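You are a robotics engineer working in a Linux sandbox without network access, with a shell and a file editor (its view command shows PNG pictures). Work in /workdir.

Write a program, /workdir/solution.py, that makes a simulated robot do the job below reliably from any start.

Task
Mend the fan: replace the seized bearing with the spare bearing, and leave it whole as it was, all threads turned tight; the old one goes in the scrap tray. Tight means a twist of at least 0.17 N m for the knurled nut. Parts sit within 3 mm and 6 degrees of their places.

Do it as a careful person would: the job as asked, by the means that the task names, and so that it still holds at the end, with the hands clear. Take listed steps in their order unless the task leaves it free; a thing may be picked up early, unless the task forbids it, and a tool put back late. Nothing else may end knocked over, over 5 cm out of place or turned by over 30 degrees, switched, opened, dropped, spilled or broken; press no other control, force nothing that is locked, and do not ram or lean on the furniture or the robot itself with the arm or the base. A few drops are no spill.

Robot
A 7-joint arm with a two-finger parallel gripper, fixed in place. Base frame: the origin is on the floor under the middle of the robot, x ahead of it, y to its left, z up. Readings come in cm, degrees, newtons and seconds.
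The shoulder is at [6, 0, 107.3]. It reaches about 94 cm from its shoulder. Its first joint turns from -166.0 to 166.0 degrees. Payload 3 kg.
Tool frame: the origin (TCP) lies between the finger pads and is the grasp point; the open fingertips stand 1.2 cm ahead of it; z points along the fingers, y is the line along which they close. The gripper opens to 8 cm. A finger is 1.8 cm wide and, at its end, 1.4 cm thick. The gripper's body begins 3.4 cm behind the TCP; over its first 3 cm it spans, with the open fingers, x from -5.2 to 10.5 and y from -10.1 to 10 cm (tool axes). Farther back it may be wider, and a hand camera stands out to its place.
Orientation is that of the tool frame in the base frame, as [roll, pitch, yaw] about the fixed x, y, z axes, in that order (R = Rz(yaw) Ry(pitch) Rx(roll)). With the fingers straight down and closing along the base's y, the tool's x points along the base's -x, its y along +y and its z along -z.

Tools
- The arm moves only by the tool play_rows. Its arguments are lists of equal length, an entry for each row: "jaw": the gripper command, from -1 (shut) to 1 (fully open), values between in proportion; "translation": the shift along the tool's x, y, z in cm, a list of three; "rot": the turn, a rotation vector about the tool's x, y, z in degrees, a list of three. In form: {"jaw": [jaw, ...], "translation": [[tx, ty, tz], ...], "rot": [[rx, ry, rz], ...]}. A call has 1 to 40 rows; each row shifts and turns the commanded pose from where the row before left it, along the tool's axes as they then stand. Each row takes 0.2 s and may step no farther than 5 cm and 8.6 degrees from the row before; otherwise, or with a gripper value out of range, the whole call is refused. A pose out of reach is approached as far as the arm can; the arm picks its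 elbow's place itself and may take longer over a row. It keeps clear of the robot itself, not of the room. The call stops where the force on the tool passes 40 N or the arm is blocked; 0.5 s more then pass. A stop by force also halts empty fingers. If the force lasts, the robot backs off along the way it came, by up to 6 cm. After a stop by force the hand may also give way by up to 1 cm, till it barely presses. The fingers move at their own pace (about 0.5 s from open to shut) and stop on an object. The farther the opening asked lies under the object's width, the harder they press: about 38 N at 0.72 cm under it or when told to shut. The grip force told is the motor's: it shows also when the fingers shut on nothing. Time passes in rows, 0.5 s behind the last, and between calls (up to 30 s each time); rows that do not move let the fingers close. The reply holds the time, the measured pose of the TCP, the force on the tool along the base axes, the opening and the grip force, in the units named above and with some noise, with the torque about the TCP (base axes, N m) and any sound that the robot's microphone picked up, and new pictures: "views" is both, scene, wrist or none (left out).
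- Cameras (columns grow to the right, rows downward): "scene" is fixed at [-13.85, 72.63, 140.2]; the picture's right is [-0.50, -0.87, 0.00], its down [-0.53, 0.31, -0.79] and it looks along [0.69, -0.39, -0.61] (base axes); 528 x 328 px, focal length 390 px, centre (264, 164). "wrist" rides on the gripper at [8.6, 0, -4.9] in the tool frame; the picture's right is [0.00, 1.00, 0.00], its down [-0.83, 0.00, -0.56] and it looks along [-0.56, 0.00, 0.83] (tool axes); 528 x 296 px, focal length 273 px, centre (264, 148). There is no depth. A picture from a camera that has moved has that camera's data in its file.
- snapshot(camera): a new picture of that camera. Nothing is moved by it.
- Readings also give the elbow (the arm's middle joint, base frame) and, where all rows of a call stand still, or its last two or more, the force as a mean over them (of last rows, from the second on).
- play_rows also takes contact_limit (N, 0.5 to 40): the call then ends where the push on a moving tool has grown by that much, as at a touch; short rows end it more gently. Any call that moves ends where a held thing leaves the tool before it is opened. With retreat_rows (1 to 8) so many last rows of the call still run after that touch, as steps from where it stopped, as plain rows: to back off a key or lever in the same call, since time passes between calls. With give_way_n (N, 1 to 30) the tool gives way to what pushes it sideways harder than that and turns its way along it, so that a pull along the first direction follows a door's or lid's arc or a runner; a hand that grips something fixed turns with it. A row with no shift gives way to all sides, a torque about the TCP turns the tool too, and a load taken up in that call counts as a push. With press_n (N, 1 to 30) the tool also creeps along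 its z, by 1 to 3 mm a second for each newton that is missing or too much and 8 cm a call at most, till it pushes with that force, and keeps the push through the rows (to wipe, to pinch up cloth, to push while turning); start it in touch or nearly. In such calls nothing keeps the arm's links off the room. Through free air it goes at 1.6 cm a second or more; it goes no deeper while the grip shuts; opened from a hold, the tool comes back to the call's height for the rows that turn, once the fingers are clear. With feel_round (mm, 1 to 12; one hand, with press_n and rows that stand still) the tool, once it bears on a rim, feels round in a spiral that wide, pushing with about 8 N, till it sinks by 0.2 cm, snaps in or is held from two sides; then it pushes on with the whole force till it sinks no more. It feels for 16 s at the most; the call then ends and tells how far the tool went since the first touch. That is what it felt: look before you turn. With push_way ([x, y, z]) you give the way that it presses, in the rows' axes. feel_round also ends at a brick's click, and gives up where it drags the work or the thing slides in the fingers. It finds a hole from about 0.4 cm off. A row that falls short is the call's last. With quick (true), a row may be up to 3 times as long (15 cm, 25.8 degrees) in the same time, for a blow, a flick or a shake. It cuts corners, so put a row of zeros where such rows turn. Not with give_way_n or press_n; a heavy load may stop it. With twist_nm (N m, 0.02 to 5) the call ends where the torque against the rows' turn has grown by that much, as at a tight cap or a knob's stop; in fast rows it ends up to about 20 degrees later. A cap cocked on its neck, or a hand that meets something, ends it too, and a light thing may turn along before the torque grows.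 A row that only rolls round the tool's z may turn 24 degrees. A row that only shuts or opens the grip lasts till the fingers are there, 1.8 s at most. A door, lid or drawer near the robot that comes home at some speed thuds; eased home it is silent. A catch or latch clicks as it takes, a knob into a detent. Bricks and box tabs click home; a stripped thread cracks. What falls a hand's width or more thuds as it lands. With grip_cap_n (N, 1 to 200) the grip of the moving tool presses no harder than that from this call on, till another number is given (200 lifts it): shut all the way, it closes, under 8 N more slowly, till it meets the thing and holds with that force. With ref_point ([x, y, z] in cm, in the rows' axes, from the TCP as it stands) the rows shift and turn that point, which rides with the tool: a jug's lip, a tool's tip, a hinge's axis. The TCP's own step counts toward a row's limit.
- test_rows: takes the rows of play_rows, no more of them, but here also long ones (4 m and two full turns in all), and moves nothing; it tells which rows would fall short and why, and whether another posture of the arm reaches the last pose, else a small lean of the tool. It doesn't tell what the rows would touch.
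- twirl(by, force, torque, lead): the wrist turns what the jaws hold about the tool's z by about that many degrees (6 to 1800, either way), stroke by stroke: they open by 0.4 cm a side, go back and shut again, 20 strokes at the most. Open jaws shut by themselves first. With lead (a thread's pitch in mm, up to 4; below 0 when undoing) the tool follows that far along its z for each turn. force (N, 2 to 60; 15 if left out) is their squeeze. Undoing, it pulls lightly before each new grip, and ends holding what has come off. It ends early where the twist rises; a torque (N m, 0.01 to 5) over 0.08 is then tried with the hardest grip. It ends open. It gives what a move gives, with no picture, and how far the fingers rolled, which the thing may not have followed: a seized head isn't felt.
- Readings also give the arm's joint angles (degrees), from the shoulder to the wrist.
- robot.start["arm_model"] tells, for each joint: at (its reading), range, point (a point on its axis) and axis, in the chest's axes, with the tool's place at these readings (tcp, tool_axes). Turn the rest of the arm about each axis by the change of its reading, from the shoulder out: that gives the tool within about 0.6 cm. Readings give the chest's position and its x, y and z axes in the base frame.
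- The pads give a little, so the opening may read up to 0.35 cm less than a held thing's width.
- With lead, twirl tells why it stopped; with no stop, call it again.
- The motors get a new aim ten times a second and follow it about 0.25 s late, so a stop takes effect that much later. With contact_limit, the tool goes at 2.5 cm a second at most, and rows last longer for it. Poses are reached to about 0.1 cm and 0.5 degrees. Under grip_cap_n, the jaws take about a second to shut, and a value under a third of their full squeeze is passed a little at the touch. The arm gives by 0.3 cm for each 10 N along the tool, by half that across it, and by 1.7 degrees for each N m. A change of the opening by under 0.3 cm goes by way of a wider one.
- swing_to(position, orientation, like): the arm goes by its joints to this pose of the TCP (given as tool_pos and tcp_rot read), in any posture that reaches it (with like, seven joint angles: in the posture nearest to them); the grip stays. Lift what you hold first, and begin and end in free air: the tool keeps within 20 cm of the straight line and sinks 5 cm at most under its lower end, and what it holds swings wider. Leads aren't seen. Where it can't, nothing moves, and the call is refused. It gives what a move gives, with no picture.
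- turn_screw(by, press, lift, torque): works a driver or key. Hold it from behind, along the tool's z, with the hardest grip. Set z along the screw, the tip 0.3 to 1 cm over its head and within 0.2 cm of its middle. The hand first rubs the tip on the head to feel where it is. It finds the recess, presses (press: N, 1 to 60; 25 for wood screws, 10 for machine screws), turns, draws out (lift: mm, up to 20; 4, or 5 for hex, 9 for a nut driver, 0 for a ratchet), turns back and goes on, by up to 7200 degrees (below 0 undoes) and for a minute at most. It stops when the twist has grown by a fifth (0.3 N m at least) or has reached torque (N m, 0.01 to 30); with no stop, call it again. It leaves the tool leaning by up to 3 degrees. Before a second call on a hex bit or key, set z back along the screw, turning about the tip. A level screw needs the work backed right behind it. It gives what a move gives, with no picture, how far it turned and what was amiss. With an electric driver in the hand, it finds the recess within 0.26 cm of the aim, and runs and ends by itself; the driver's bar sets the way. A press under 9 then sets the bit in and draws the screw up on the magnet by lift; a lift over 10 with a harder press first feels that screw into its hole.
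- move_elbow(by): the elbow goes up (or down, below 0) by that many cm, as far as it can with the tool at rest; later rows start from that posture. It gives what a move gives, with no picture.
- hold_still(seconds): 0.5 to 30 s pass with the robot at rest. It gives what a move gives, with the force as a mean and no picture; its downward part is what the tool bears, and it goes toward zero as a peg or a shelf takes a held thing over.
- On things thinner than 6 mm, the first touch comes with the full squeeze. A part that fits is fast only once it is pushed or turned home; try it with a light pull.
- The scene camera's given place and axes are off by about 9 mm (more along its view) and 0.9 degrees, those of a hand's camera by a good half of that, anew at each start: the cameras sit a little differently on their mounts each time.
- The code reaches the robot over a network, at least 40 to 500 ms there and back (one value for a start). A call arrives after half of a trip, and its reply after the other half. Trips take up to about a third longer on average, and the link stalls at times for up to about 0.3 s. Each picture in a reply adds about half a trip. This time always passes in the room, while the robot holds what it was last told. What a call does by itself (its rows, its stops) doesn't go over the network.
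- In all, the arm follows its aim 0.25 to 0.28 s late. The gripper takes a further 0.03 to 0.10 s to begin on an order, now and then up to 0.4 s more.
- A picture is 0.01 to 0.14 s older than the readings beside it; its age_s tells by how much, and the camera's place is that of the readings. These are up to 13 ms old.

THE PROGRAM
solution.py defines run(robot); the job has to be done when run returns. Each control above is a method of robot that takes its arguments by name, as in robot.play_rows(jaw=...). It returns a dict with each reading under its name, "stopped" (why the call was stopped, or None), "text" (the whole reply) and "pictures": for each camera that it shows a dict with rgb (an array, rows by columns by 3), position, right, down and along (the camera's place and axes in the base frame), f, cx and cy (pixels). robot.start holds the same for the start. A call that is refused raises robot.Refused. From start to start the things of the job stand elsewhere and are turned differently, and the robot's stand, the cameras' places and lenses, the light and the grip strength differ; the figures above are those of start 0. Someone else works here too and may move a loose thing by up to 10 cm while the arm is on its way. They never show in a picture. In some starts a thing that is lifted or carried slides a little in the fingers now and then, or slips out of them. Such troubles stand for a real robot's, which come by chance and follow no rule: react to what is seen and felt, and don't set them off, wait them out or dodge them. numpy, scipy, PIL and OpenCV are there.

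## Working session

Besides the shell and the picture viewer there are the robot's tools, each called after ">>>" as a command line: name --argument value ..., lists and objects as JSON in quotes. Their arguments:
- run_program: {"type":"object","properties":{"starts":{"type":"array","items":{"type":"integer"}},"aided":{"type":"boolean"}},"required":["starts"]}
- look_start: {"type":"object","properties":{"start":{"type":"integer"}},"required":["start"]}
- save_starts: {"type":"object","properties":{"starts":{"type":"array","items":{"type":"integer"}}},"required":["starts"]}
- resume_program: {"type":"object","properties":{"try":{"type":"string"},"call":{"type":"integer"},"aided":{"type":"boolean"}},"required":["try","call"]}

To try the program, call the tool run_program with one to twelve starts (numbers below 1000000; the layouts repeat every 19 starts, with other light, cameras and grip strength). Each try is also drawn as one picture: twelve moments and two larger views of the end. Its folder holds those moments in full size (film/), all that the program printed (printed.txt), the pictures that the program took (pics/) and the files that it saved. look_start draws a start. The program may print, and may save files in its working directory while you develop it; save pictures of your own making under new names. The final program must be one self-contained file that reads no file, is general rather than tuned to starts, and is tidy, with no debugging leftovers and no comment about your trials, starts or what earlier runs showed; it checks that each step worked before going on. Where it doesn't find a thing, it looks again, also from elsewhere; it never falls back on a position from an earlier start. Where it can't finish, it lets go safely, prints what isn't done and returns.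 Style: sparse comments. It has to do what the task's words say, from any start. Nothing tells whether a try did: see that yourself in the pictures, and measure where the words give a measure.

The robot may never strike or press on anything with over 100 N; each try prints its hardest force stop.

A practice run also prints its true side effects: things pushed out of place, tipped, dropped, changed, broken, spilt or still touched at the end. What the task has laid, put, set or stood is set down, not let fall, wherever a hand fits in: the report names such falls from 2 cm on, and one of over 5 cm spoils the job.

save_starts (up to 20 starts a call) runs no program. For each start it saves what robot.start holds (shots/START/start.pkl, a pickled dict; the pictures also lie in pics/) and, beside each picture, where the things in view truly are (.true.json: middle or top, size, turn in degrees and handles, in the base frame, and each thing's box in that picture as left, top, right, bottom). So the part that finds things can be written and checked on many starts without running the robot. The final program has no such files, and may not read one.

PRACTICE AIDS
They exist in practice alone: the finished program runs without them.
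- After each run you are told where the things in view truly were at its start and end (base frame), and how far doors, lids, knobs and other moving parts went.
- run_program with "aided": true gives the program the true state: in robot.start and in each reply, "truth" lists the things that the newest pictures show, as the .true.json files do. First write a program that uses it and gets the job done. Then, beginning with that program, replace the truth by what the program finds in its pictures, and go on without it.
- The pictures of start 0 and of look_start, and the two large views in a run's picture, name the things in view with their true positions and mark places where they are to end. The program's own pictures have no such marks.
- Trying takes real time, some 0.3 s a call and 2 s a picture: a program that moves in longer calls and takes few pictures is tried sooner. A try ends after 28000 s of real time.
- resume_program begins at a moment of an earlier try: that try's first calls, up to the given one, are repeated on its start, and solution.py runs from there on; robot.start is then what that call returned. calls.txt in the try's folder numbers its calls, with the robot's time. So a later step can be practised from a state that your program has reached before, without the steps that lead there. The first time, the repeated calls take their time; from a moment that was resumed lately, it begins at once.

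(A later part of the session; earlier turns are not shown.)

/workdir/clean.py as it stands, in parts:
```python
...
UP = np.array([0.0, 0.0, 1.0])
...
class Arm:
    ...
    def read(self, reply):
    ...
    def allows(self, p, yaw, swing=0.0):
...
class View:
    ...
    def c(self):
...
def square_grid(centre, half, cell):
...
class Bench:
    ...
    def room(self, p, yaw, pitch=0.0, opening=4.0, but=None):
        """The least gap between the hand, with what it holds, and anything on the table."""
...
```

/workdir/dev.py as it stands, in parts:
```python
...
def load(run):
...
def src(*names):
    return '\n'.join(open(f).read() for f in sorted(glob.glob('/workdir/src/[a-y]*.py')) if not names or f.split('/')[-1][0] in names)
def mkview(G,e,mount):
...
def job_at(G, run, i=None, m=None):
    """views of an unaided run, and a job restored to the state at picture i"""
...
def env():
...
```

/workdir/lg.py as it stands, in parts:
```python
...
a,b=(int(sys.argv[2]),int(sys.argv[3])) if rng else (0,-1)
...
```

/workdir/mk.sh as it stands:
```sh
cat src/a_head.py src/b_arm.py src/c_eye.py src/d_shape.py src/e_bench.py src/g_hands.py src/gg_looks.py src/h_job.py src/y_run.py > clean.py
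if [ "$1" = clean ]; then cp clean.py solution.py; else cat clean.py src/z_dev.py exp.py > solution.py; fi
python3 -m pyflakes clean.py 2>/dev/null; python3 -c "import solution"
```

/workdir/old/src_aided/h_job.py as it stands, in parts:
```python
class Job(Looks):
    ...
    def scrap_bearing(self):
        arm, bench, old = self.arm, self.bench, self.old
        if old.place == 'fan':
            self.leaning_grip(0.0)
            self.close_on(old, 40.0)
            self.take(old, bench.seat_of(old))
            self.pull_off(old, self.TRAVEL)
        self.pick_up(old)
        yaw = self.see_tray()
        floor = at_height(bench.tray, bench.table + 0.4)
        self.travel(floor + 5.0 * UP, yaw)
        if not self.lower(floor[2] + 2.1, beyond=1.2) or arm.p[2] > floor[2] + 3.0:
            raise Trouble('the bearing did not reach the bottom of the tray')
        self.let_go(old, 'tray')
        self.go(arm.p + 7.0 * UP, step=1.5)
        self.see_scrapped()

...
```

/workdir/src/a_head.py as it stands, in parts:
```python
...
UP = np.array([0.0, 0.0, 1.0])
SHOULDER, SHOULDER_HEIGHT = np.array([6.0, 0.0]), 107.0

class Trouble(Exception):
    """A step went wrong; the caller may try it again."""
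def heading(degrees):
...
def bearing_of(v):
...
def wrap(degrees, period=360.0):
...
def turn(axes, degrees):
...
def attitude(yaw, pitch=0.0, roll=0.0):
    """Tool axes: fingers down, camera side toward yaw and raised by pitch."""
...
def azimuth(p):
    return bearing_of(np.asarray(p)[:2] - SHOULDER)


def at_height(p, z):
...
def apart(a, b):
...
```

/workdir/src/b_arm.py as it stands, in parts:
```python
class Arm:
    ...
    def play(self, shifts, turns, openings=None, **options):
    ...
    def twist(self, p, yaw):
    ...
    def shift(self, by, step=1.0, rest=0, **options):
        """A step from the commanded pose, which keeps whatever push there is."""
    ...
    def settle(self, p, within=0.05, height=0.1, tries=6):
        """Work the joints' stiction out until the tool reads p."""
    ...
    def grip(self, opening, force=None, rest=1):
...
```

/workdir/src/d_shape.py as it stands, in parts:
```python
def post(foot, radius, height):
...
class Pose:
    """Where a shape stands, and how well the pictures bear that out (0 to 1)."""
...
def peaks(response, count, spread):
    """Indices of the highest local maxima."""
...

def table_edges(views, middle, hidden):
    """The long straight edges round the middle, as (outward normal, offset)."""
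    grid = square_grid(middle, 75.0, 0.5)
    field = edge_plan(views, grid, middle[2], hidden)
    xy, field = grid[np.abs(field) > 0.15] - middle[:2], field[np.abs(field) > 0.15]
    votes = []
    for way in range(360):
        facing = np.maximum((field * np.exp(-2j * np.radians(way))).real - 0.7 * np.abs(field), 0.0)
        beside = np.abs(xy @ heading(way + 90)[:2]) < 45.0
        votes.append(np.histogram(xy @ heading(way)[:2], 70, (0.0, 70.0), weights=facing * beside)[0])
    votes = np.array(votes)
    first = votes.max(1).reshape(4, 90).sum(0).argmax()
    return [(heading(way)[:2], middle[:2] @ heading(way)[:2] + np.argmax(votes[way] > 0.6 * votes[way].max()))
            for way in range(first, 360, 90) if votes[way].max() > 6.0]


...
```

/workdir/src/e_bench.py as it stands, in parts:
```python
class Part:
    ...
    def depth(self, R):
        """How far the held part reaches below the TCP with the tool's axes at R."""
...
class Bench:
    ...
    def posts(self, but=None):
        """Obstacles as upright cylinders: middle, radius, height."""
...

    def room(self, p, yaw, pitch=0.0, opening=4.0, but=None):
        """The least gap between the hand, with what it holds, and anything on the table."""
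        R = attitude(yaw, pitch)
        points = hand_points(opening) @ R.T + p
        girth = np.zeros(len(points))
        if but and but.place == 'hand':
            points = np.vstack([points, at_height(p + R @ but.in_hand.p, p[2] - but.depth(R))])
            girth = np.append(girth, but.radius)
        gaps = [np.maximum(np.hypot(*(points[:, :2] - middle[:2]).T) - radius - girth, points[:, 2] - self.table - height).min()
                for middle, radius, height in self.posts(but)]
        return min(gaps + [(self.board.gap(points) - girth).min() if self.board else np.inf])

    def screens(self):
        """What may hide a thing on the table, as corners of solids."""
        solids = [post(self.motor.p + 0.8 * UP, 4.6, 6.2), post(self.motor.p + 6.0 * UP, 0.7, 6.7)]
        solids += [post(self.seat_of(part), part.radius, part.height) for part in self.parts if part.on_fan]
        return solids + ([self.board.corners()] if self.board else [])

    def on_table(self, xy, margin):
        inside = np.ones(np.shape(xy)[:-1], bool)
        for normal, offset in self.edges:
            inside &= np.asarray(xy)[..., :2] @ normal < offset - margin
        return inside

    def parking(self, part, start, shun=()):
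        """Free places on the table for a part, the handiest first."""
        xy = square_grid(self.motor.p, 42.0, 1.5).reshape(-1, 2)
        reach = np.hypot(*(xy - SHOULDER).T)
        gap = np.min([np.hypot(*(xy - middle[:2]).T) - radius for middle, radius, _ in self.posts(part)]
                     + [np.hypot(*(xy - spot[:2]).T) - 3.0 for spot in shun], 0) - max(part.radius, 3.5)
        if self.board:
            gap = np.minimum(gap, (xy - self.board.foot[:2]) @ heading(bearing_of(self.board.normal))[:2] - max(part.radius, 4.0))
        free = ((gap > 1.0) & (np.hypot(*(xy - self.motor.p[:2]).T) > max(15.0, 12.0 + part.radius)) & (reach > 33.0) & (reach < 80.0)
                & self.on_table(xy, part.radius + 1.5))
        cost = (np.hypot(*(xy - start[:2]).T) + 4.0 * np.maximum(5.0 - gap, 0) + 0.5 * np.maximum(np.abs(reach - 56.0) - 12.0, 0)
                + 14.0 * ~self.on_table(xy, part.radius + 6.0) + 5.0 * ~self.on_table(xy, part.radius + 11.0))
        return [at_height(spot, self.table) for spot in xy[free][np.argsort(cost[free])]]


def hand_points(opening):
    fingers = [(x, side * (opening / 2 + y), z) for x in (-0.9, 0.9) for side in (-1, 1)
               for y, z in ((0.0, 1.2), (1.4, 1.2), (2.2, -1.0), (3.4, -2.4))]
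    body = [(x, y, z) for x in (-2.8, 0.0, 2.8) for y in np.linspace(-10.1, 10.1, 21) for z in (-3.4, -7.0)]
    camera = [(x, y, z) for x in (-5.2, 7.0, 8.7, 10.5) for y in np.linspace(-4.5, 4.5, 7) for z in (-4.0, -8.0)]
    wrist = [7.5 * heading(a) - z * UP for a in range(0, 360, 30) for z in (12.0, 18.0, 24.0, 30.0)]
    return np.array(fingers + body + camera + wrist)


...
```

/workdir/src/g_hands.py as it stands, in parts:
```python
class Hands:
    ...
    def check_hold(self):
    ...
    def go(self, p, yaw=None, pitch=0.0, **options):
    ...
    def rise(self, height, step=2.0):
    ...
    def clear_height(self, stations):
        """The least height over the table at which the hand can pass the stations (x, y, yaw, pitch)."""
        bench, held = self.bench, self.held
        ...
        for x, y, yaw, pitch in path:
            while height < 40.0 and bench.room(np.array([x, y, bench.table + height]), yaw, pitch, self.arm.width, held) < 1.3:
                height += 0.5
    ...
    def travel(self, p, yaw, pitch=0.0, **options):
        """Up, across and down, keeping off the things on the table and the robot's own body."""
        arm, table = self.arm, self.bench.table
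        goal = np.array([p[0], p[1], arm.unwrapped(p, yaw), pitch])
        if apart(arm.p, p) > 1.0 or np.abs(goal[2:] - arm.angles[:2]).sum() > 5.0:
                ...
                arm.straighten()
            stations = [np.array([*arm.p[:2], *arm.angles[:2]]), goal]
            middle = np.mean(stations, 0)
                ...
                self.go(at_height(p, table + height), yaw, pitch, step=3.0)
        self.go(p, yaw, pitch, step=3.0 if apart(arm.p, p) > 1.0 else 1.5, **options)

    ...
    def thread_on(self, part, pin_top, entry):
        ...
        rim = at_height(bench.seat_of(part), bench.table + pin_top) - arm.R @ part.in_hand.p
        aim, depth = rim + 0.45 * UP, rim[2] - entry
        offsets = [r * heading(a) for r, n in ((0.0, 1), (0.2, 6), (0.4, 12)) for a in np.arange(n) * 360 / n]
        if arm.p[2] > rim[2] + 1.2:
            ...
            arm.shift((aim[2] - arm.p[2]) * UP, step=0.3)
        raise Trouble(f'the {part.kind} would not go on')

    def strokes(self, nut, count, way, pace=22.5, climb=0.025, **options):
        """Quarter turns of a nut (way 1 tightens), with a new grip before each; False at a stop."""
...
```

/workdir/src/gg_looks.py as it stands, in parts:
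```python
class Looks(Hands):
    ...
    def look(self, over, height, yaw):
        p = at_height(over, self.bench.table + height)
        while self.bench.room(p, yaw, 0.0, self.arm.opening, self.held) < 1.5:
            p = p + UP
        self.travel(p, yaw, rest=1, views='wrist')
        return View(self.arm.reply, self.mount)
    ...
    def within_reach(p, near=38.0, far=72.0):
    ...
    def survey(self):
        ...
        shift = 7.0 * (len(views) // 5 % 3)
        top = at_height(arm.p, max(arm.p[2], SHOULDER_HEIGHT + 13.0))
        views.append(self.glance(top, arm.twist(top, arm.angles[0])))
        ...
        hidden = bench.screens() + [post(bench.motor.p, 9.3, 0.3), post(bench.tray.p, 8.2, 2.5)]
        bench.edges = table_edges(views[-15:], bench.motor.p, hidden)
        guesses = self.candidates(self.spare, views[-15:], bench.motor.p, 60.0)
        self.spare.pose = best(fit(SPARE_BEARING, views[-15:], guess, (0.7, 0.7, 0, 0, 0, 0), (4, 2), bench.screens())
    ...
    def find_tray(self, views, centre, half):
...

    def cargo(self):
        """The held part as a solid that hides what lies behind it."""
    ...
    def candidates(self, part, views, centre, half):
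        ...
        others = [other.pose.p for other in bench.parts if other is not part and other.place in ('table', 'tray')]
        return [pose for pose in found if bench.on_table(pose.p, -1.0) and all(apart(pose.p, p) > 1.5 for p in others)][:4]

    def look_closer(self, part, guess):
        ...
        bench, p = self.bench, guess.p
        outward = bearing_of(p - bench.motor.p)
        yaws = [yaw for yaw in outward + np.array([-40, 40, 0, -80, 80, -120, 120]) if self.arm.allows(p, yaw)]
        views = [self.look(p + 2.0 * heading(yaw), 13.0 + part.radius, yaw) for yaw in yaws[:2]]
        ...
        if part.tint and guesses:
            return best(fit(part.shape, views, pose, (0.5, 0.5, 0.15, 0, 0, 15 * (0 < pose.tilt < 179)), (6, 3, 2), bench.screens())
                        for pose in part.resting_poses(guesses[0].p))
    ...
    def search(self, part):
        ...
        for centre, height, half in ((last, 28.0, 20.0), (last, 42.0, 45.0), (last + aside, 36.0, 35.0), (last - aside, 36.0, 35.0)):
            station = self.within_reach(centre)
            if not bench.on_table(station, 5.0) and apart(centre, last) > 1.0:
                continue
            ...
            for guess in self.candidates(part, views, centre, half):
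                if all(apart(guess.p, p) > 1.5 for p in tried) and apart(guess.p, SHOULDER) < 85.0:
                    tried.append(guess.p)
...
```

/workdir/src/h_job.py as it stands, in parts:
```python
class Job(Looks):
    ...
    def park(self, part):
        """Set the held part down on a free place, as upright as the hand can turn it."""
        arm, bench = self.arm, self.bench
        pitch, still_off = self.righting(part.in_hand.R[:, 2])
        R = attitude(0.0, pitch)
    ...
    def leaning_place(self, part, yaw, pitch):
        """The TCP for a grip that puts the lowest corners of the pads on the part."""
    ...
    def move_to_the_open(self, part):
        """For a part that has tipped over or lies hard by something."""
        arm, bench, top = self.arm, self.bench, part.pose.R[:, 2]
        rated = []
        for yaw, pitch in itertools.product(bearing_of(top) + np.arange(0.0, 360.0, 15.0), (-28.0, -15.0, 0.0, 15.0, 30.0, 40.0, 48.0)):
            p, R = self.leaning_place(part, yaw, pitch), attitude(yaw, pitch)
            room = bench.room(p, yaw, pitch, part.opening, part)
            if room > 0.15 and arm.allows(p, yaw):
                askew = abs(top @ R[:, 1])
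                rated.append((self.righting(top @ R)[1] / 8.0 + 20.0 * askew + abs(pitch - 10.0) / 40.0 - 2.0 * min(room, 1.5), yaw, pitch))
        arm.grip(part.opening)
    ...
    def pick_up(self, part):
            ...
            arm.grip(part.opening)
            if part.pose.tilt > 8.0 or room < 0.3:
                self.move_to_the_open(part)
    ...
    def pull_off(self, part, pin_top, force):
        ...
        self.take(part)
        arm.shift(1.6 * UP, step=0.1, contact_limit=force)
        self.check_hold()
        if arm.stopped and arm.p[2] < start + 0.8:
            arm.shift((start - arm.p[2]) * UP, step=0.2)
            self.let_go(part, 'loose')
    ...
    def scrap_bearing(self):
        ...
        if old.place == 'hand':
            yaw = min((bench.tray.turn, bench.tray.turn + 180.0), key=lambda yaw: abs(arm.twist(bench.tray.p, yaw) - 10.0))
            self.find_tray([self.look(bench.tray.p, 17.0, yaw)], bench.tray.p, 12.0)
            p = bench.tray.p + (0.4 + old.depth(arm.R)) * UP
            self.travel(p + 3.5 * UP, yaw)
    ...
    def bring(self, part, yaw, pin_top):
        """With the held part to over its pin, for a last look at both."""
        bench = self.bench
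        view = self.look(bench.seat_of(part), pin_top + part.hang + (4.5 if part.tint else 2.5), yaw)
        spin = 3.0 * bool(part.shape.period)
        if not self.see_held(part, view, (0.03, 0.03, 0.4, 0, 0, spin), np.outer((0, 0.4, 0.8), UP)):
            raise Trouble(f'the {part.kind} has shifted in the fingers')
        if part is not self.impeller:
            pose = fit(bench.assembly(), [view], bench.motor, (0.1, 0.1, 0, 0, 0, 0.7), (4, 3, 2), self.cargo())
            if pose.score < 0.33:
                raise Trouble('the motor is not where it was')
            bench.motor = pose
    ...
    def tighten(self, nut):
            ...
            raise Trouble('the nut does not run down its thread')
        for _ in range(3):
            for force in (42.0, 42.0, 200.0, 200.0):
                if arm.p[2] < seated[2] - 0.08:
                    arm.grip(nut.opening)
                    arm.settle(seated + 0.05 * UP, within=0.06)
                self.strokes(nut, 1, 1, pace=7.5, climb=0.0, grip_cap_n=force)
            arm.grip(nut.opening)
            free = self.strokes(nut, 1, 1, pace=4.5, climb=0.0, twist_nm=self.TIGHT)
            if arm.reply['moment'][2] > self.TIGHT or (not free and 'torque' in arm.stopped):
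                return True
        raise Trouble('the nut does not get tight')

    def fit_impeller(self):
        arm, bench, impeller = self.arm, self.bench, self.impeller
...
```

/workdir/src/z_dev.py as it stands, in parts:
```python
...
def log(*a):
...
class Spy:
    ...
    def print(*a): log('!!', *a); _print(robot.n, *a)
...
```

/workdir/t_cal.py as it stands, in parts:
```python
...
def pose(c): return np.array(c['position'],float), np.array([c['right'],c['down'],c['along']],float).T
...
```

```bash
cd /workdir && grep -h "leant\|hardest press" runs/030_*/log.txt | grep leant | cut -c1-330; python3 lg.py 030_start65 215 232 r | cut -c1-130 | grep -v "^2[12][0-9] 1 "; python3 - <<'E'
from dev import *
G=env(); globals().update(G)
m=load('030_start65'); i=max(k for k,e in enumerate(m) if e['n']<207)
job,V=job_at(G,'030_start65',i,m); b=job.bench; part=job.spare
print([(p.kind,p.place,p.pose.p) for p in b.parts]); print(b.board.foot,b.board.normal,b.board.span)
p=part.pose.p+part.hang*UP
print([(int(y),round(b.room(p,y,0,part.opening,part),1)) for y in np.arange(-180,180,15) if job.arm.allows(p,y)])
E
```

```text
213 10 {'contact_limit': 3.5} t: 524.6 | p: [29.16, 60.23, 76.73] | r: [-179.9, -30.2, 59.8] | f: [-0.3, 0.2, -0.5] | M: [0.0, -0.03, 0.0] | w: 4.58 | g: 0.1 | the forearm leant on something, up to 42 N | hardest press of base, trunk or arm so far: 42 N | stops so far: 1 | stopped in row 10: the arm was blocked (forearm on somet
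222 1  t: 539.1 | p: [29.28, 60.88, 75.71] | r: [-180.0, -30.2, 59.8] | f: [0.3, 1.1, 0.5] | M: [-0.01, 0.0, 0.0] | w: 4.58 | g: 0.0 | the forearm leant on something, up to 21 N | hardest press of base, trunk or arm so far: 42 N | stops so far: 1 
223 1  t: 540.0 | p: [29.27, 60.91, 75.74] | r: [-179.9, -30.3, 59.7] | f: [-0.7, 0.5, 0.5] | M: [-0.01, 0.01, 0.02] | w: 4.58 | g: 0.0 | the forearm leant on something, up to 21 N | hardest press of base, trunk or arm so far: 42 N | stops so far: 1 
224 1  t: 541.9 | p: [29.15, 60.18, 76.63] | r: [-179.9, -30.2, 59.8] | f: [-0.5, -0.4, -0.3] | M: [-0.02, 0.01, -0.01] | w: 4.58 | g: 0.1 | the forearm leant on something, up to 40 N | hardest press of base, trunk or arm so far: 42 N | stops so far: 2 | stopped in row 1: the arm was blocked (forearm on something outside); the c
235 15 {'contact_limit': 2.5} t: 556.5 | p: [34.8, 59.09, 75.88] | r: [-179.6, -30.5, 33.6] | f: [1.4, -0.2, -0.3] | M: [0.01, 0.03, -0.01] | w: 2.81 | g: 27.6 | the forearm leant on something, up to 46 N | hardest press of base, trunk or arm so far: 45 N | stops so far: 3 | stopped in row 13: the arm was blocked (forearm on som
236 2  t: 557.8 | p: [34.76, 59.18, 75.93] | r: [-179.4, -30.6, 33.7] | F: [-0.01, -0.02, -0.16] | M: [0.04, -0.03, 0.02] | w: 4.66 | g: 0.0 | the forearm leant on something, up to 15 N | hardest press of base, trunk or arm so far: 45 N | stops so far: 3 
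237 5  t: 559.6 | p: [34.96, 59.08, 80.8] | r: [-179.6, -30.5, 33.6] | f: [-0.4, -0.5, -1.2] | M: [0.05, 0.0, -0.02] | w: 4.66 | g: 0.0 | the forearm leant on something, up to 15 N | hardest press of base, trunk or arm so far: 45 N | stops so far: 3 
> move_to_the_open<pick_up<fit_spare
> lean_in<move_to_the_open<pick_up
217 test every row is in reach
218 8  p[29.08 60.85 80.65] r[-179.9 -30.1 59.8] f[0.5 -0.9 1.3] w4.58 g0.1 hardest press of base trunk or arm so far42 N 
> reach_for<lean_in<move_to_the_open
220 7 {c3.5} p[29.33 60.79 76.99] r[-179.9 -30.2 59.8] f[0.2 0.1 -0.4] w4.58 g0.0 hardest press of base trunk or arm so far42 N 
221 9 {c3.5} p[29.25 60.88 75.71] r[-179.9 -30.2 59.8] f[-1.0 0.3 -0.2] w4.58 g0.0 hardest press of base trunk or arm so far42 N 
> close_on<move_to_the_open<pick_up
228 3 {cap30.0} p[29.27 60.88 75.67] r[-179.9 -30.1 59.8] F[-0.12 0.12 -0.21] w2.81 g27.4 hardest press of base trunk or arm so fa
> move_to_the_open<pick_up<fit_spare
229 5  p[29.24 60.89 78.08] r[180.0 -30.1 59.8] f[-1.0 -0.1 -0.5] w2.81 g27.6 hardest press of base trunk or arm so far42 N 
> park<move_to_the_open<pick_up
230 test every row is in reach
> rise<park<move_to_the_open
231 1  p[29.4 60.85 79.92] r[-179.9 -30.1 59.8] f[0.6 0.5 -0.3] w2.81 g27.3 hardest press of base trunk or arm so far42 N 
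> park<move_to_the_open<pick_up
232 4  p[34.59 59.02 79.92] r[-179.9 -30.1 34.1] f[-0.6 -0.6 -0.9] w2.81 g27.6 hardest press of base trunk or arm so far42 N 
[('impeller', 'table', array([46.46, 47.13, 74.  ])), ('end shield', 'table', array([64.66, 44.04, 74.  ])), ('nut', 'table', array([37.69, 38.02, 74.  ])), ('nut', 'table', array([10.78, 42.47, 74.  ])), ('seized bearing', 'lost', array([ 4.15, 55.99, 75.36])), ('spare bearing', 'table', array([29.27, 60.99, 74.  ]))]
[34.41 65.46 74.  ] [ 0.   -0.87  0.5 ] (np.float64(-23.527578417212105), np.float64(25.508397971067723))
[(-180, np.float64(-2.5)), (-165, np.float64(-2.8)), (-150, np.float64(-2.5)), (-135, np.float64(-1.7)), (-120, np.float64(-0.9)), (-105, np.float64(-0.7)), (-90, np.float64(-0.9)), (-75, np.float64(-0.9)), (-60, np.float64(-0.2)), (-45, np.float64(-1.6)), (-30, np.float64(-2.5)), (-15, np.float64(-2.8)), (0, np.float64(-2.5)), (15, np.float64(-2.8)), (30, np.float64(-2.5)), (45, np.float64(-2.6)), (60, np.float64(-3.3)), (150, np.float64(-2.5)), (165, np.float64(-2.8))]
```

View /workdir/runs/030_start65/film.png

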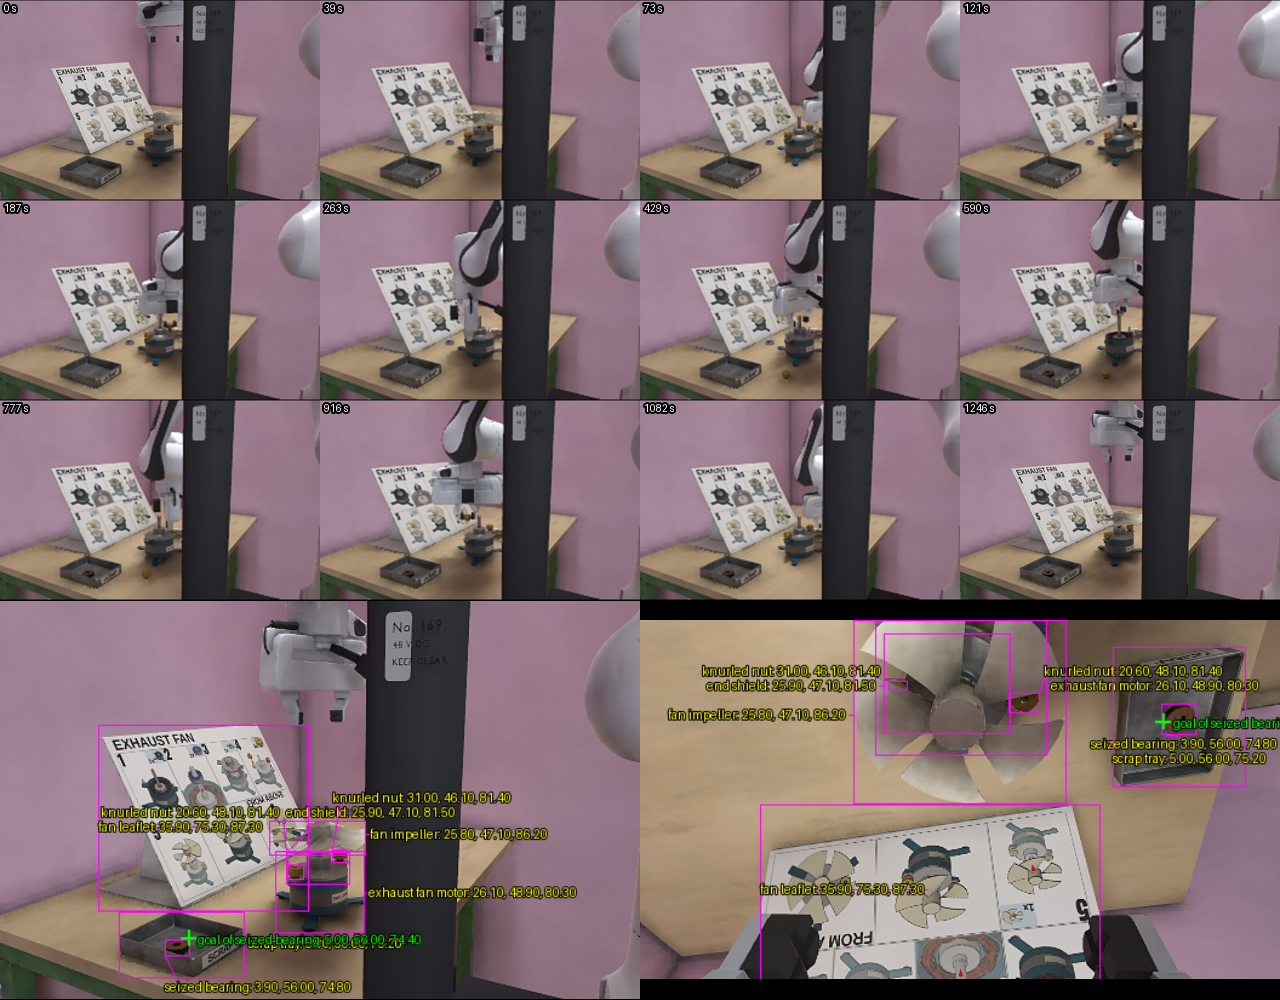

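```bash
cd /workdir && cat > st.py <<'E'
import sys,re,glob,collections
for d in sorted(glob.glob(f'/workdir/runs/{sys.argv[1]}*')):
    tag='';c=collections.Counter()
    for l in open(d+'/log.txt'):
        if l.startswith('>'): tag=l[2:].strip()
        elif re.match(r'\d+ ',l) and tag.startswith(sys.argv[2]): c[tag.split('<')[1] if '<' in tag else '']+=1
    print(d.split('/')[-1],dict(c))
E
python3 st.py 030 thread_on; python3 lg.py 030_start64 205 262 | cut -c1-110 | grep -v "^2[0-9]* 1  p"
```

```text
030_start59 {'fit_spare': 15, 'fit_nut': 19, 'fit_impeller': 4}
030_start60 {'fit_spare': 14, 'fit_nut': 15, 'fit_impeller': 11}
030_start61 {'fit_spare': 11}
030_start62 {'fit_spare': 99, 'fit_nut': 20, 'fit_impeller': 11}
030_start63 {'fit_spare': 8, 'fit_nut': 19, 'fit_impeller': 4}
030_start64 {'fit_spare': 106, 'fit_nut': 55, 'fit_impeller': 126}
030_start65 {'fit_spare': 18, 'fit_nut': 26, 'fit_impeller': 18}
030_start66 {'fit_spare': 9, 'fit_nut': 30, 'fit_impeller': 9}
030_start67 {'fit_spare': 9, 'fit_nut': 21, 'fit_impeller': 9}
030_start68 {'fit_spare': 13, 'fit_nut': 32, 'fit_impeller': 6}
205 6  p[44.35 52.48 89.28] f[-0.2 -0.1 -0.3] w2.89 g29.4
> bring<fit_spare
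206 16 {} p[21.61 51.07 92.56] f[0.1 0.2 -1.1] w2.9 g29.9 #31
* see_held True | spare bearing/hand [44.23 52.58 74.03] t0.0 tilt0 s0.72 ih[-0.02 -0.01  1.43] s
* bring [21.66 51.02 74.03] t-57.3 tilt0 s0.58 8s
> thread_on<fit_spare
207 10 {c4.0} p[21.61 51.04 89.17] f[-1.0 0.1 -0.6] w2.9 g29.5
212 18 {c2.5} p[21.75 51.19 88.02] f[-0.1 -0.2 0.1] w2.9 g29.8 row 8TOUCH
213 4  p[21.75 51.18 88.02] F[-0.18 -0.52 0.3] w2.9 g29.7
215 13 {c2.5} p[21.75 51.18 88.01] f[-0.2 -1.4 0.2] w2.9 g29.5 row 2TOUCH
216 4  p[21.75 51.18 88.01] F[0.08 -0.21 0.08] w2.9 g29.9
218 13 {c2.5} p[21.78 51.04 87.97] f[-0.2 0.2 0.6] w2.9 g29.5 row 3TOUCH
219 4  p[21.77 51.04 87.97] F[-0.26 -0.1 -0.06] w2.9 g29.3
221 12 {c2.5} p[21.76 51.03 87.95] f[0.1 -0.4 0.0] w2.9 g29.6 row 3TOUCH
222 4  p[21.76 51.04 87.96] F[-0.21 -0.45 -0.15] w2.9 g30.0
224 2  p[21.67 51.06 88.52] f[-0.2 -0.9 -1.0] w2.9 g29.6
230 19 {c2.5} p[21.87 51.05 88.04] f[0.1 -0.5 0.2] w2.9 g29.8 row 6TOUCH
231 4  p[21.87 51.05 88.04] F[-0.02 -0.02 -0.08] w2.9 g29.7
233 13 {c2.5} p[21.87 51.05 88.04] f[0.2 0.3 0.4] w2.9 g29.3 row 3TOUCH
234 4  p[21.87 51.05 88.04] F[-0.11 0.01 0.12] w2.9 g29.8
236 13 {c2.5} p[21.87 51.05 88.04] f[1.1 0.7 -0.8] w2.9 g29.6 row 2TOUCH
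237 4  p[21.87 51.05 88.04] F[0.03 -0.22 0.23] w2.9 g29.3
239 13 {c2.5} p[21.88 50.94 88.01] f[0.8 -0.3 0.0] w2.9 g29.7 row 3TOUCH
240 4  p[21.95 50.93 88.03] F[-0.2 0.01 0.3] w2.9 g29.6
242 2  p[21.84 50.92 88.47] f[-0.7 -1.3 0.2] w2.9 g29.5
249 19 {c2.5} p[21.73 51.28 88.05] f[-0.4 0.2 0.3] w2.9 g29.5 row 7TOUCH
250 4  p[21.62 51.27 88.04] F[0.27 0.02 -0.25] w2.9 g29.3
252 13 {c2.5} p[21.74 51.27 88.03] f[0.1 -0.7 -0.4] w2.9 g29.0 row 4TOUCH
253 4  p[21.74 51.27 88.03] F[0.14 0.05 0.21] w2.9 g29.4
255 13 {c2.5} p[21.74 51.27 88.03] f[1.5 0.6 0.7] w2.9 g29.6 row 3TOUCH
256 4  p[21.74 51.28 88.03] F[-0.05 -0.22 -0.07] w2.9 g30.1
258 13 {c2.5} p[21.74 51.25 88.03] f[0.5 -0.7 -1.0] w2.9 g28.9 row 2TOUCH
259 4  p[21.73 51.23 88.03] F[0.09 0.17 -0.1] w2.9 g29.3
261 2  p[21.76 51.27 88.57] f[0.6 -0.9 -0.7] w2.9 g29.2
```

```bash
cd /workdir && python3 - <<'E'
from dev import *
m=load('030_start65')
import pickle,glob
s=pickle.load(open(sorted(glob.glob('shots/*/start.pkl'))[0],'rb')) if glob.glob('shots/*/start.pkl') else None
a=s['arm_model']; print({k:(v if k!='joints' else None) for k,v in a.items()})
for j in a['joints']: print(np.array(j['point']),np.array(j['axis']),j['at'])
E
for s in 59 62 66 67; do python3 - $s <<'E'
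import sys,re
L=open(f'/workdir/runs/030_start{sys.argv[1]}/log.txt').read().split('\n')
for i,l in enumerate(L):
    if 'left the tool' in l:
        print(sys.argv[1],[re.sub(r'.*?t: ([\d.]+) \| p: (\[[^\]]*\]).*',r'\1 \2',x)[:40] for x in L[i-7:i+1] if not x.startswith('*')])
E
done
```

```text
{'at': [71.96, -29.92, 0.43, 152.38, 0.25, 57.54, 72.2], 'range': [[-164.0, 164.0], [-99.0, 99.0], [-164.0, 164.0], [6.0, 174.0], [-164.0, 164.0], [-33.0, 179.0], [-209.0, 119.0]], 'point': [[6.0, 0.0, 0.0], [6.0, 0.0, 0.0], [1.12, -14.99, 27.39], [3.27, -8.17, 31.5], [14.5, 26.91, 17.86], [14.5, 26.91, 17.86], [17.19, 35.29, 7.16]], 'axis': [[0.0, 0.0, 1.0], [-0.9509, 0.3096, 0.0], [-0.1545, -0.4743, 0.8667], [-0.9528, 0.3035, -0.0037], [0.258, 0.8034, -0.5366], [-0.9521, 0.3058, 0.0], [0.0, 0.0001, -1.0]], 'slides': [False, False, False, False, False, False, False], 'tcp': [17.19, 35.29, -2.84], 'tool_axes': [[-1.0, 0.0001, 0.0], [0.0001, 1.0, 0.0001], [0.0, 0.0001, -1.0]]}
59 ['656.1 [12.51, 48.46, 77.16]', '657.1 [12.64, 48.42, 77.28]', '> close_on<pick_up<fit_shield', '659.1 [12.64, 48.42, 77.26]', '> pick_up<fit_shield', '660.0 [12.64, 48.42, 77.26]', '663.1 [12.63, 48.56, 80.22]']
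62 ['1271.5 [66.78, 38.44, 75.85]', '1272.6 [66.77, 38.23, 75.88]', '> close_on<pick_up<fit_nut', '1274.5 [66.77, 38.24, 75.87]', '> pick_up<fit_nut', '1275.5 [66.77, 38.24, 75.87]', '1278.1 [66.73, 38.1, 78.96]']
66 ['434.7 [34.94, 47.9, 83.37]', '> pulls<undo_nut<take_off', '436.2 [34.91, 47.9, 83.37]', '437.9 [34.96, 47.91, 83.45]', '439.5 [34.95, 47.93, 83.64]', '440.7 [34.94, 47.91, 83.39]', '> pull_off<undo_nut<take_off', '444.7 [34.95, 47.88, 84.85]']
66 ['791.1 [23.7, 49.54, 76.0]', '792.2 [23.75, 49.64, 75.79]', '> close_on<pick_up<fit_nut', '794.0 [23.74, 49.64, 75.8]', '> pick_up<fit_nut', '795.1 [23.74, 49.64, 75.8]', '797.6 [23.77, 49.69, 78.69]']
67 ['> close_on<pick_up<fit_nut', '896.7 [16.14, 46.92, 75.86]', '> pick_up<fit_nut', '897.6 [16.14, 46.92, 75.86]', '899.5 [16.16, 46.91, 78.75]', '> rise<bring<fit_nut', '901.7 [16.27, 46.93, 86.24]']Traceback (most recent call last):
  File "<stdin>", line 6, in <module>
KeyError: 'joints'
```

```bash
cd /workdir && python3 - <<'E'
import re
def sub(f,a,b,n=1):
    s=open(f).read(); assert s.count(a)>=1,(f,a); assert n!=1 or s.count(a)==1,(f,a,s.count(a)); open(f,'w').write(s.replace(a,b))
def cut(f,a,b,new):
    s=open(f).read(); i=s.index(a); j=s.index(b,i); open(f,'w').write(s[:i]+new+s[j:])
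A,B,D,E_,G,L,H=['src/'+x for x in ('a_head.py','b_arm.py','d_shape.py','e_bench.py','g_hands.py','gg_looks.py','h_job.py')]
sub(A,"SHOULDER, SHOULDER_HEIGHT = np.array([6.0, 0.0]), 107.0","SHOULDER = np.array([6.0, 0.0, 107.3])")
sub(A,"bearing_of(np.asarray(p)[:2] - SHOULDER)","bearing_of(np.asarray(p)[:2] - SHOULDER[:2])")
# edges
sub(D,'''def table_edges(views, middle, hidden):
    """The long straight edges round the middle, as (outward normal, offset)."""''','''def table_edges(views, middle, inside, hidden):
    """The long straight edges round some points inside, as (outward normal, offset)."""''')
sub(D,'''        votes.append(np.histogram(xy @ heading(way)[:2], 70, (0.0, 70.0), weights=facing * beside)[0])
''','''        beyond = np.arange(70) > ((inside - middle) @ heading(way)).max() - 1.5
        votes.append(np.histogram(xy @ heading(way)[:2], 70, (0.0, 70.0), weights=facing * beside)[0] * beyond)
''')
sub(L,'''        bench.edges = table_edges(views[-15:], bench.motor.p, hidden)
''','''        bench.edges = table_edges(views[-15:], bench.motor.p, bench.footprints(), hidden)
''')
cut(E_,"    def room(self","    def screens",'''    def footprints(self):
        """Points that are surely over the table."""
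        points = [post(self.motor.p, 6.0, 0.0), post(self.tray.p, 5.0, 0.0)]
        return np.concatenate(points + ([[self.board.foot + 20.0 * self.board.rise]] if self.board else []))

    @property
    def walls(self):
        """Edges that may have a wall behind them: all but those by the robot and by the tray."""
        return [(normal, offset) for normal, offset in self.edges
                if SHOULDER[:2] @ normal < offset and self.tray.p[:2] @ normal < offset - 18.0]

    def off_walls(self, p):
        """The nearest place where the hand is free to turn."""
        p = np.array(p, float)
        for normal, offset in self.walls:
            p[:2] -= max(p[:2] @ normal - offset + 14.0, 0.0) * normal
        return p

    def room(self, p, yaw, pitch=0.0, opening=4.0, but=None, walls=True):
        """The least gap between the hand, with what it holds, and anything on or by the table."""
        R = attitude(yaw, pitch)
        points = np.vstack([hand_points(opening) @ R.T + p, wrist_centre(p, R) + WRIST])
        girth = np.zeros(len(points))
        if but and but.place == 'hand':
            points = np.vstack([points, at_height(p + R @ but.in_hand.p, p[2] - but.depth(R))])
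            girth = np.append(girth, but.radius)
        gaps = [np.maximum(np.hypot(*(points[:, :2] - middle[:2]).T) - radius - girth, points[:, 2] - self.table - height).min()
                for middle, radius, height in self.posts(but)]
        gaps += [(offset - 1.0 - points[:, :2] @ normal - girth).min() for normal, offset in self.walls if walls]
        return min(gaps + [(self.board.gap(points) - girth).min() if self.board else np.inf])

''')
cut(E_,"    def on_table(self","def hand_points",'''    def margin(self, xy):
        """How far inside the table's edges places lie."""
        xy = np.asarray(xy)[..., :2]
        return np.min([offset - xy @ normal for normal, offset in self.edges] + [np.full(xy.shape[:-1], 99.0)], 0)

    def parking(self, part, start, shun=()):
        """Free places on the table for a part, the handiest first."""
        xy = square_grid(self.motor.p, 42.0, 1.5).reshape(-1, 2)
        reach, margin = np.hypot(*(xy - SHOULDER[:2]).T), self.margin(xy)
        gap = np.min([np.hypot(*(xy - middle[:2]).T) - radius for middle, radius, _ in self.posts(part)]
                     + [offset - 9.0 - xy @ normal for normal, offset in self.walls], 0) - max(part.radius, 3.5)
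        if self.board:
            gap = np.minimum(gap, (xy - self.board.foot[:2]) @ heading(bearing_of(self.board.normal))[:2] - max(part.radius, 4.0))
        free = ((gap > 1.0) & (np.hypot(*(xy - self.motor.p[:2]).T) > max(15.0, 12.0 + part.radius))
                & (reach > 33.0) & (reach < 77.0) & (margin > part.radius + 1.5))
        cost = (np.hypot(*(xy - start[:2]).T) + 4.0 * np.maximum(5.0 - gap, 0) + 2.5 * np.maximum(13.0 - margin, 0)
                + 2.5 * np.maximum(reach - 67.0, 0) + 0.5 * np.maximum(44.0 - reach, 0))
        return [at_height(spot, self.table) for spot in xy[free][np.argsort(cost[free])]]


WRIST = np.array([r * heading(a) - np.sqrt(81.0 - r * r) * UP for r in (2.0, 5.0, 7.5, 9.0) for a in range(0, 360, 20)])


def wrist_centre(p, R):
    along = R[:, 2]
    back = -heading(azimuth(p - 20.7 * along))
    back -= along * (back @ along)
    return p - 20.7 * along + 8.8 * back / np.linalg.norm(back)


def reach_left(p, R):
    return 70.5 - np.linalg.norm(wrist_centre(p, R) - SHOULDER)


''')
sub(E_,"def parking(self, part, start, shun=()):","def parking(self, part, start):")
sub(E_,"    wrist = [7.5 * heading(a) - z * UP","    flange = [7.5 * heading(a) - z * UP")
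sub(E_,"fingers + body + camera + wrist","fingers + body + camera + flange")
# travel
sub(G,"self.arm.width, held) < 1.3:","self.arm.width, held, False) < 1.3:")
cut(G,"            stations = [np.array([*arm.p[:2]","        self.go(p, yaw, pitch, step=3.0 if",'''            start = np.array([*arm.p[:2], *arm.angles[:2]])
            stations = [start, bench.off_walls(start), bench.off_walls(goal), goal]
            middle = np.mean(stations[1:3], 0)
            if apart(middle, SHOULDER) < min(36.0, apart(p, SHOULDER) - 2.0, apart(arm.p, SHOULDER) - 2.0):
                stations.insert(2, np.array([*(SHOULDER + 38.0 * heading(azimuth(middle)))[:2], *middle[2:]]))
            height = self.clear_height(stations)
            self.rise(height)
            for station in stations[1:-1]:
                if apart(station, start) > 0.1 and apart(station, goal) > 0.1:
                    self.go(at_height(station, max(arm.p[2], p[2])), *station[2:], step=3.0)
            if p[2] < bench.table + height - 0.3:
                self.go(at_height(p, bench.table + height), yaw, pitch, step=3.0)
''')
sub(G,"        arm, table = self.arm, self.bench.table\n        goal","        arm, bench = self.arm, self.bench\n        goal")
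cut(G,"        offsets = [r * heading(a) for r, n","        raise Trouble(f'the {part.kind} would not go on')",'''        offsets = square_grid((0.0, 0.0), 0.48, 0.04)
        odds = np.exp(-np.sum(offsets ** 2, -1) / 0.03) + 0.02
        if arm.p[2] > rim[2] + 1.2:
            arm.settle(at_height(aim, arm.p[2]), within=0.1, height=0.5)
            arm.shift((rim[2] + 0.9 - arm.p[2]) * UP, step=0.4, contact_limit=4.0)
        for _ in range(25):
            self.check_hold()
            arm.settle(aim + at_height(offsets[peaks(ndimage.gaussian_filter(odds, 1.0), 1, 3)[0]], 0.0), within=0.035, height=0.15)
            for touches in range(5):
                free = arm.shift((depth - 0.15 - arm.p[2]) * UP, step=0.08, contact_limit=2.5)
                self.check_hold()
                if free or arm.p[2] < depth:
                    return
                if arm.p[2] > rim[2] - 0.08:
                    odds *= 1.0 - 0.7 * np.exp(-np.sum((offsets - (arm.p - aim)[:2]) ** 2, -1) / 0.01)
                    if touches:
                        break
                arm.shift(np.zeros(3), rest=3)
                push = arm.force * (1, 1, 0)
                arm.shift(0.06 * push / max(np.linalg.norm(push), 1.0))
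            arm.shift((aim[2] - arm.p[2]) * UP, step=0.3)
''')
sub(G,"aim, depth = rim + 0.45 * UP, rim[2] - entry","aim, depth = rim + 0.35 * UP, rim[2] - entry")
# looks
cut(L,"        p = at_height(over, self.bench.table + height)","        self.travel(p, yaw, rest=1",'''        bench = self.bench
        p = at_height(over, bench.table + height)
        while reach_left(p, attitude(yaw)) < 0.0:
            p = p - heading(azimuth(p))
        if bench.room(at_height(p, bench.table + 40.0), yaw, 0.0, self.arm.opening, self.held) < 0.2:
            p = bench.off_walls(p)
        while bench.room(p, yaw, 0.0, self.arm.opening, self.held, False) < 1.5:
            p = p + UP
''')
sub(L,"SHOULDER_HEIGHT + 13.0","SHOULDER[2] + 13.0")
sub(L,"if bench.on_table(pose.p, -1.0) and all","if bench.margin(pose.p) > -1.0 and all")
sub(L,"(0 < pose.tilt < 179)), (6, 3, 2), bench.screens())","(0 < pose.tilt < 179)), (10, 5, 3, 2), bench.screens())")
sub(L,'''            station = self.within_reach(centre)
            if not bench.on_table(station, 5.0) and''','''            station = bench.off_walls(self.within_reach(centre))
            if bench.margin(station) < 5.0 and''')
sub(L,"apart(guess.p, SHOULDER) < 85.0","apart(guess.p, SHOULDER) < 90.0")
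sub(L,'''        outward = bearing_of(p - bench.motor.p)
''','''        free = apart(p, SHOULDER) < 72.0 and apart(p, bench.off_walls(p)) < 0.1
        outward = bearing_of(p - bench.motor.p) if free else azimuth(p) + 180.0
''')
# job
sub(H,"            if room > 0.15 and arm.allows(p, yaw):","            if room > 0.15 and arm.allows(p, yaw) and reach_left(p, R) > 0.0:")
sub(H,"            if part.pose.tilt > 8.0 or room < 0.3:","            if part.pose.tilt > 8.0 or room < 0.3 or reach_left(p, attitude(yaw)) < 0.0:")
sub(H,"For a part that has tipped over or lies hard by something.","For a part that has tipped over, lies hard by something or far out.")
cut(H,"        arm.shift(1.6 * UP, step=0.1, contact_limit=force)","            arm.shift((start - arm.p[2]) * UP, step=0.2)",'''        for _ in range(3):
            free = arm.shift((start + 1.6 - arm.p[2]) * UP, step=0.1, contact_limit=force)
            self.check_hold()
            if free or arm.p[2] > start + 0.8:
                break
        else:
''')
cut(H,"            yaw = min((bench.tray.turn, bench.tray.turn + 180.0)","            p = bench.tray.p + (0.4",'''            self.see_tray()
            yaw = min((bench.tray.turn, bench.tray.turn + 180.0), key=lambda yaw: abs(arm.twist(bench.tray.p, yaw) - 50.0))
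''')
sub(L,"    def cargo(self):",'''    def see_tray(self):
        tray = self.bench.tray.p
        yaw = bearing_of(self.bench.motor.p - tray)
        with suppress(Trouble):
            return self.find_tray([self.look(tray + 10.0 * heading(yaw), 15.0, yaw)], tray, 5.0)
        self.find_tray([self.look(tray, 28.0, azimuth(tray) + 180.0 + twist) for twist in (60.0, -30.0)], tray, 14.0)

    def cargo(self):''')
cut(H,"        for _ in range(3):\n            for force in (42.0, 42.0","        raise Trouble('the nut does not get tight')",'''        for _ in range(3):
            for force in (42.0, 42.0, 200.0, 200.0):
                if arm.p[2] < seated[2] - 0.08:
                    arm.grip(nut.opening)
                    arm.settle(seated + 0.05 * UP, within=0.06)
                self.strokes(nut, 1, 1, pace=7.5, climb=0.0, grip_cap_n=force)
            if self.bears_twist(nut):
                return True
''')
sub(H,"    def fit_impeller(self):",'''    def bears_twist(self, nut):
        """One more stroke in small steps, reading the twist as the knurls pass under the pads."""
        arm, count = self.arm, 0
        arm.play(np.zeros((7, 3)), np.outer((0, -22.5, -22.5, -22.5, -22.5, 0, 0), UP), [nut.opening] * 5 + [0.0] * 2)
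        for _ in range(15):
            arm.play(np.zeros((1, 3)), [6.0 * UP])
            count += arm.reply['moment'][2] >= self.TIGHT
            if count == 2:
                return True
        return False

    def fit_impeller(self):''')
E
grep -n "on_table\|SHOULDER" src/[e-y]*.py | cut -c1-170; sh mk.sh
python3 - <<'E'
from dev import *
G=env(); globals().update(G)
for s in range(59,69):
    m=load(f'030_start{s}'); job,V=job_at(G,'',18,m); b=job.bench
    views=V[:15]; b.motor=Pose(b.motor.p)
    for p in b.parts: p.place='fan'
    job.spare.place='lost'
    hidden = b.screens() + [post(b.motor.p, 9.3, 0.3), post(b.tray.p, 8.2, 2.5)]
    b.edges=table_edges(views,b.motor.p,b.footprints(),hidden)
    f=lambda E:[(round(bearing_of(n)), round(o - n @ b.motor.p[:2])) for n, o in E]
    print(s,f(b.edges),f(b.walls))
m=load('030_start65'); i=max(k for k,e in enumerate(m) if e['n']<207)
job,V=job_at(G,'030_start65',i,m); b=job.bench; part=job.spare
job.arm.grip=lambda *a:None
def li(part,grips,above): print([(round(wrap(y)),p,round(b.room(job.leaning_place(part,y,p),y,p,part.opening,part),1)) for y,p in grips[:8]]); raise SystemExit
job.lean_in=li; job.move_to_the_open(part)
E
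```

```text
src/e_bench.py:90:                if SHOULDER[:2] @ normal < offset and self.tray.p[:2] @ normal < offset - 18.0]
src/e_bench.py:126:        reach, margin = np.hypot(*(xy - SHOULDER[:2]).T), self.margin(xy)
src/e_bench.py:149:    return 70.5 - np.linalg.norm(wrist_centre(p, R) - SHOULDER)
src/g_hands.py:68:            if apart(middle, SHOULDER) < min(36.0, apart(p, SHOULDER) - 2.0, apart(arm.p, SHOULDER) - 2.0):
src/g_hands.py:69:                stations.insert(2, np.array([*(SHOULDER + 38.0 * heading(azimuth(middle)))[:2], *middle[2:]]))
src/gg_looks.py:41:        return at_height(SHOULDER, p[2]) + np.clip(apart(p, SHOULDER), near, far) * heading(azimuth(p))
src/gg_looks.py:55:        top = at_height(arm.p, max(arm.p[2], SHOULDER[2] + 13.0))
src/gg_looks.py:188:        free = apart(p, SHOULDER) < 72.0 and apart(p, bench.off_walls(p)) < 0.1
src/gg_looks.py:218:                if all(apart(guess.p, p) > 1.5 for p in tried) and apart(guess.p, SHOULDER) < 90.0:
src/h_job.py:214:            strain = max(abs(apart(p - 22.0 * R[:, 2], SHOULDER) - 52.0) - 10.0, 0.0)
59 [(0, 56), (180, 35), (-90, 14)] [(0, 56)]
60 [(135, 29), (-135, 15), (-45, 61)] [(-45, 61)]
61 [(0, 62), (180, 29), (-90, 26)] [(0, 62)]
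62 [(0, 53), (90, 46), (180, 38), (-90, 12)] [(0, 53), (90, 46)]
63 [(0, 59), (180, 32), (-90, 16)] [(0, 59)]
64 [(1, 61), (-179, 29), (-89, 16)] [(1, 61)]
65 [(0, 63), (180, 28), (-90, 17)] [(0, 63)]
66 [(0, 48), (180, 43), (-90, 22)] [(0, 48)]
67 [(0, 58), (180, 32), (-90, 20)] [(0, 58)]
68 [(0, 32), (90, 44), (180, 27), (-90, 47)] [(0, 32), (-90, 47)]
[(-90, 15.0, np.float64(0.4)), (-60, -15.0, np.float64(0.3)), (-60, -28.0, np.float64(0.2))]
```

```bash
cd /workdir && python3 - <<'E'
s=open('src/h_job.py').read()
s=s.replace("bearing_of(top) + np.arange(0.0, 360.0, 15.0), (-28.0, -15.0, 0.0, 15.0, 30.0, 40.0, 48.0))","bearing_of(top) + np.arange(0.0, 360.0, 10.0), np.arange(-28.0, 49.0, 9.5))")
s=s.replace("if room > 0.15 and arm.allows","if room > -0.5 and arm.allows").replace("- 2.0 * min(room, 1.5), yaw, pitch))","- 2.0 * min(room, 1.5) + 9.0 * (room < 0.15), yaw, pitch))")
open('src/h_job.py','w').write(s)
E
cat > ed.py <<'E'
A,B,C,D,E_,G,L,H,Y=['/workdir/src/'+x for x in ('a_head.py','b_arm.py','c_eye.py','d_shape.py','e_bench.py','g_hands.py','gg_looks.py','h_job.py','y_run.py')]
def sub(f,a,b,n=1):
    s=open(f).read(); assert s.count(a)>=1,(f,a); assert n!=1 or s.count(a)==1,(f,a,s.count(a)); open(f,'w').write(s.replace(a,b))
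def cut(f,a,b,new):
    s=open(f).read(); i=s.index(a); j=s.index(b,i); open(f,'w').write(s[:i]+new+s[j:])
E
sh mk.sh
```

```text
(no output)
```

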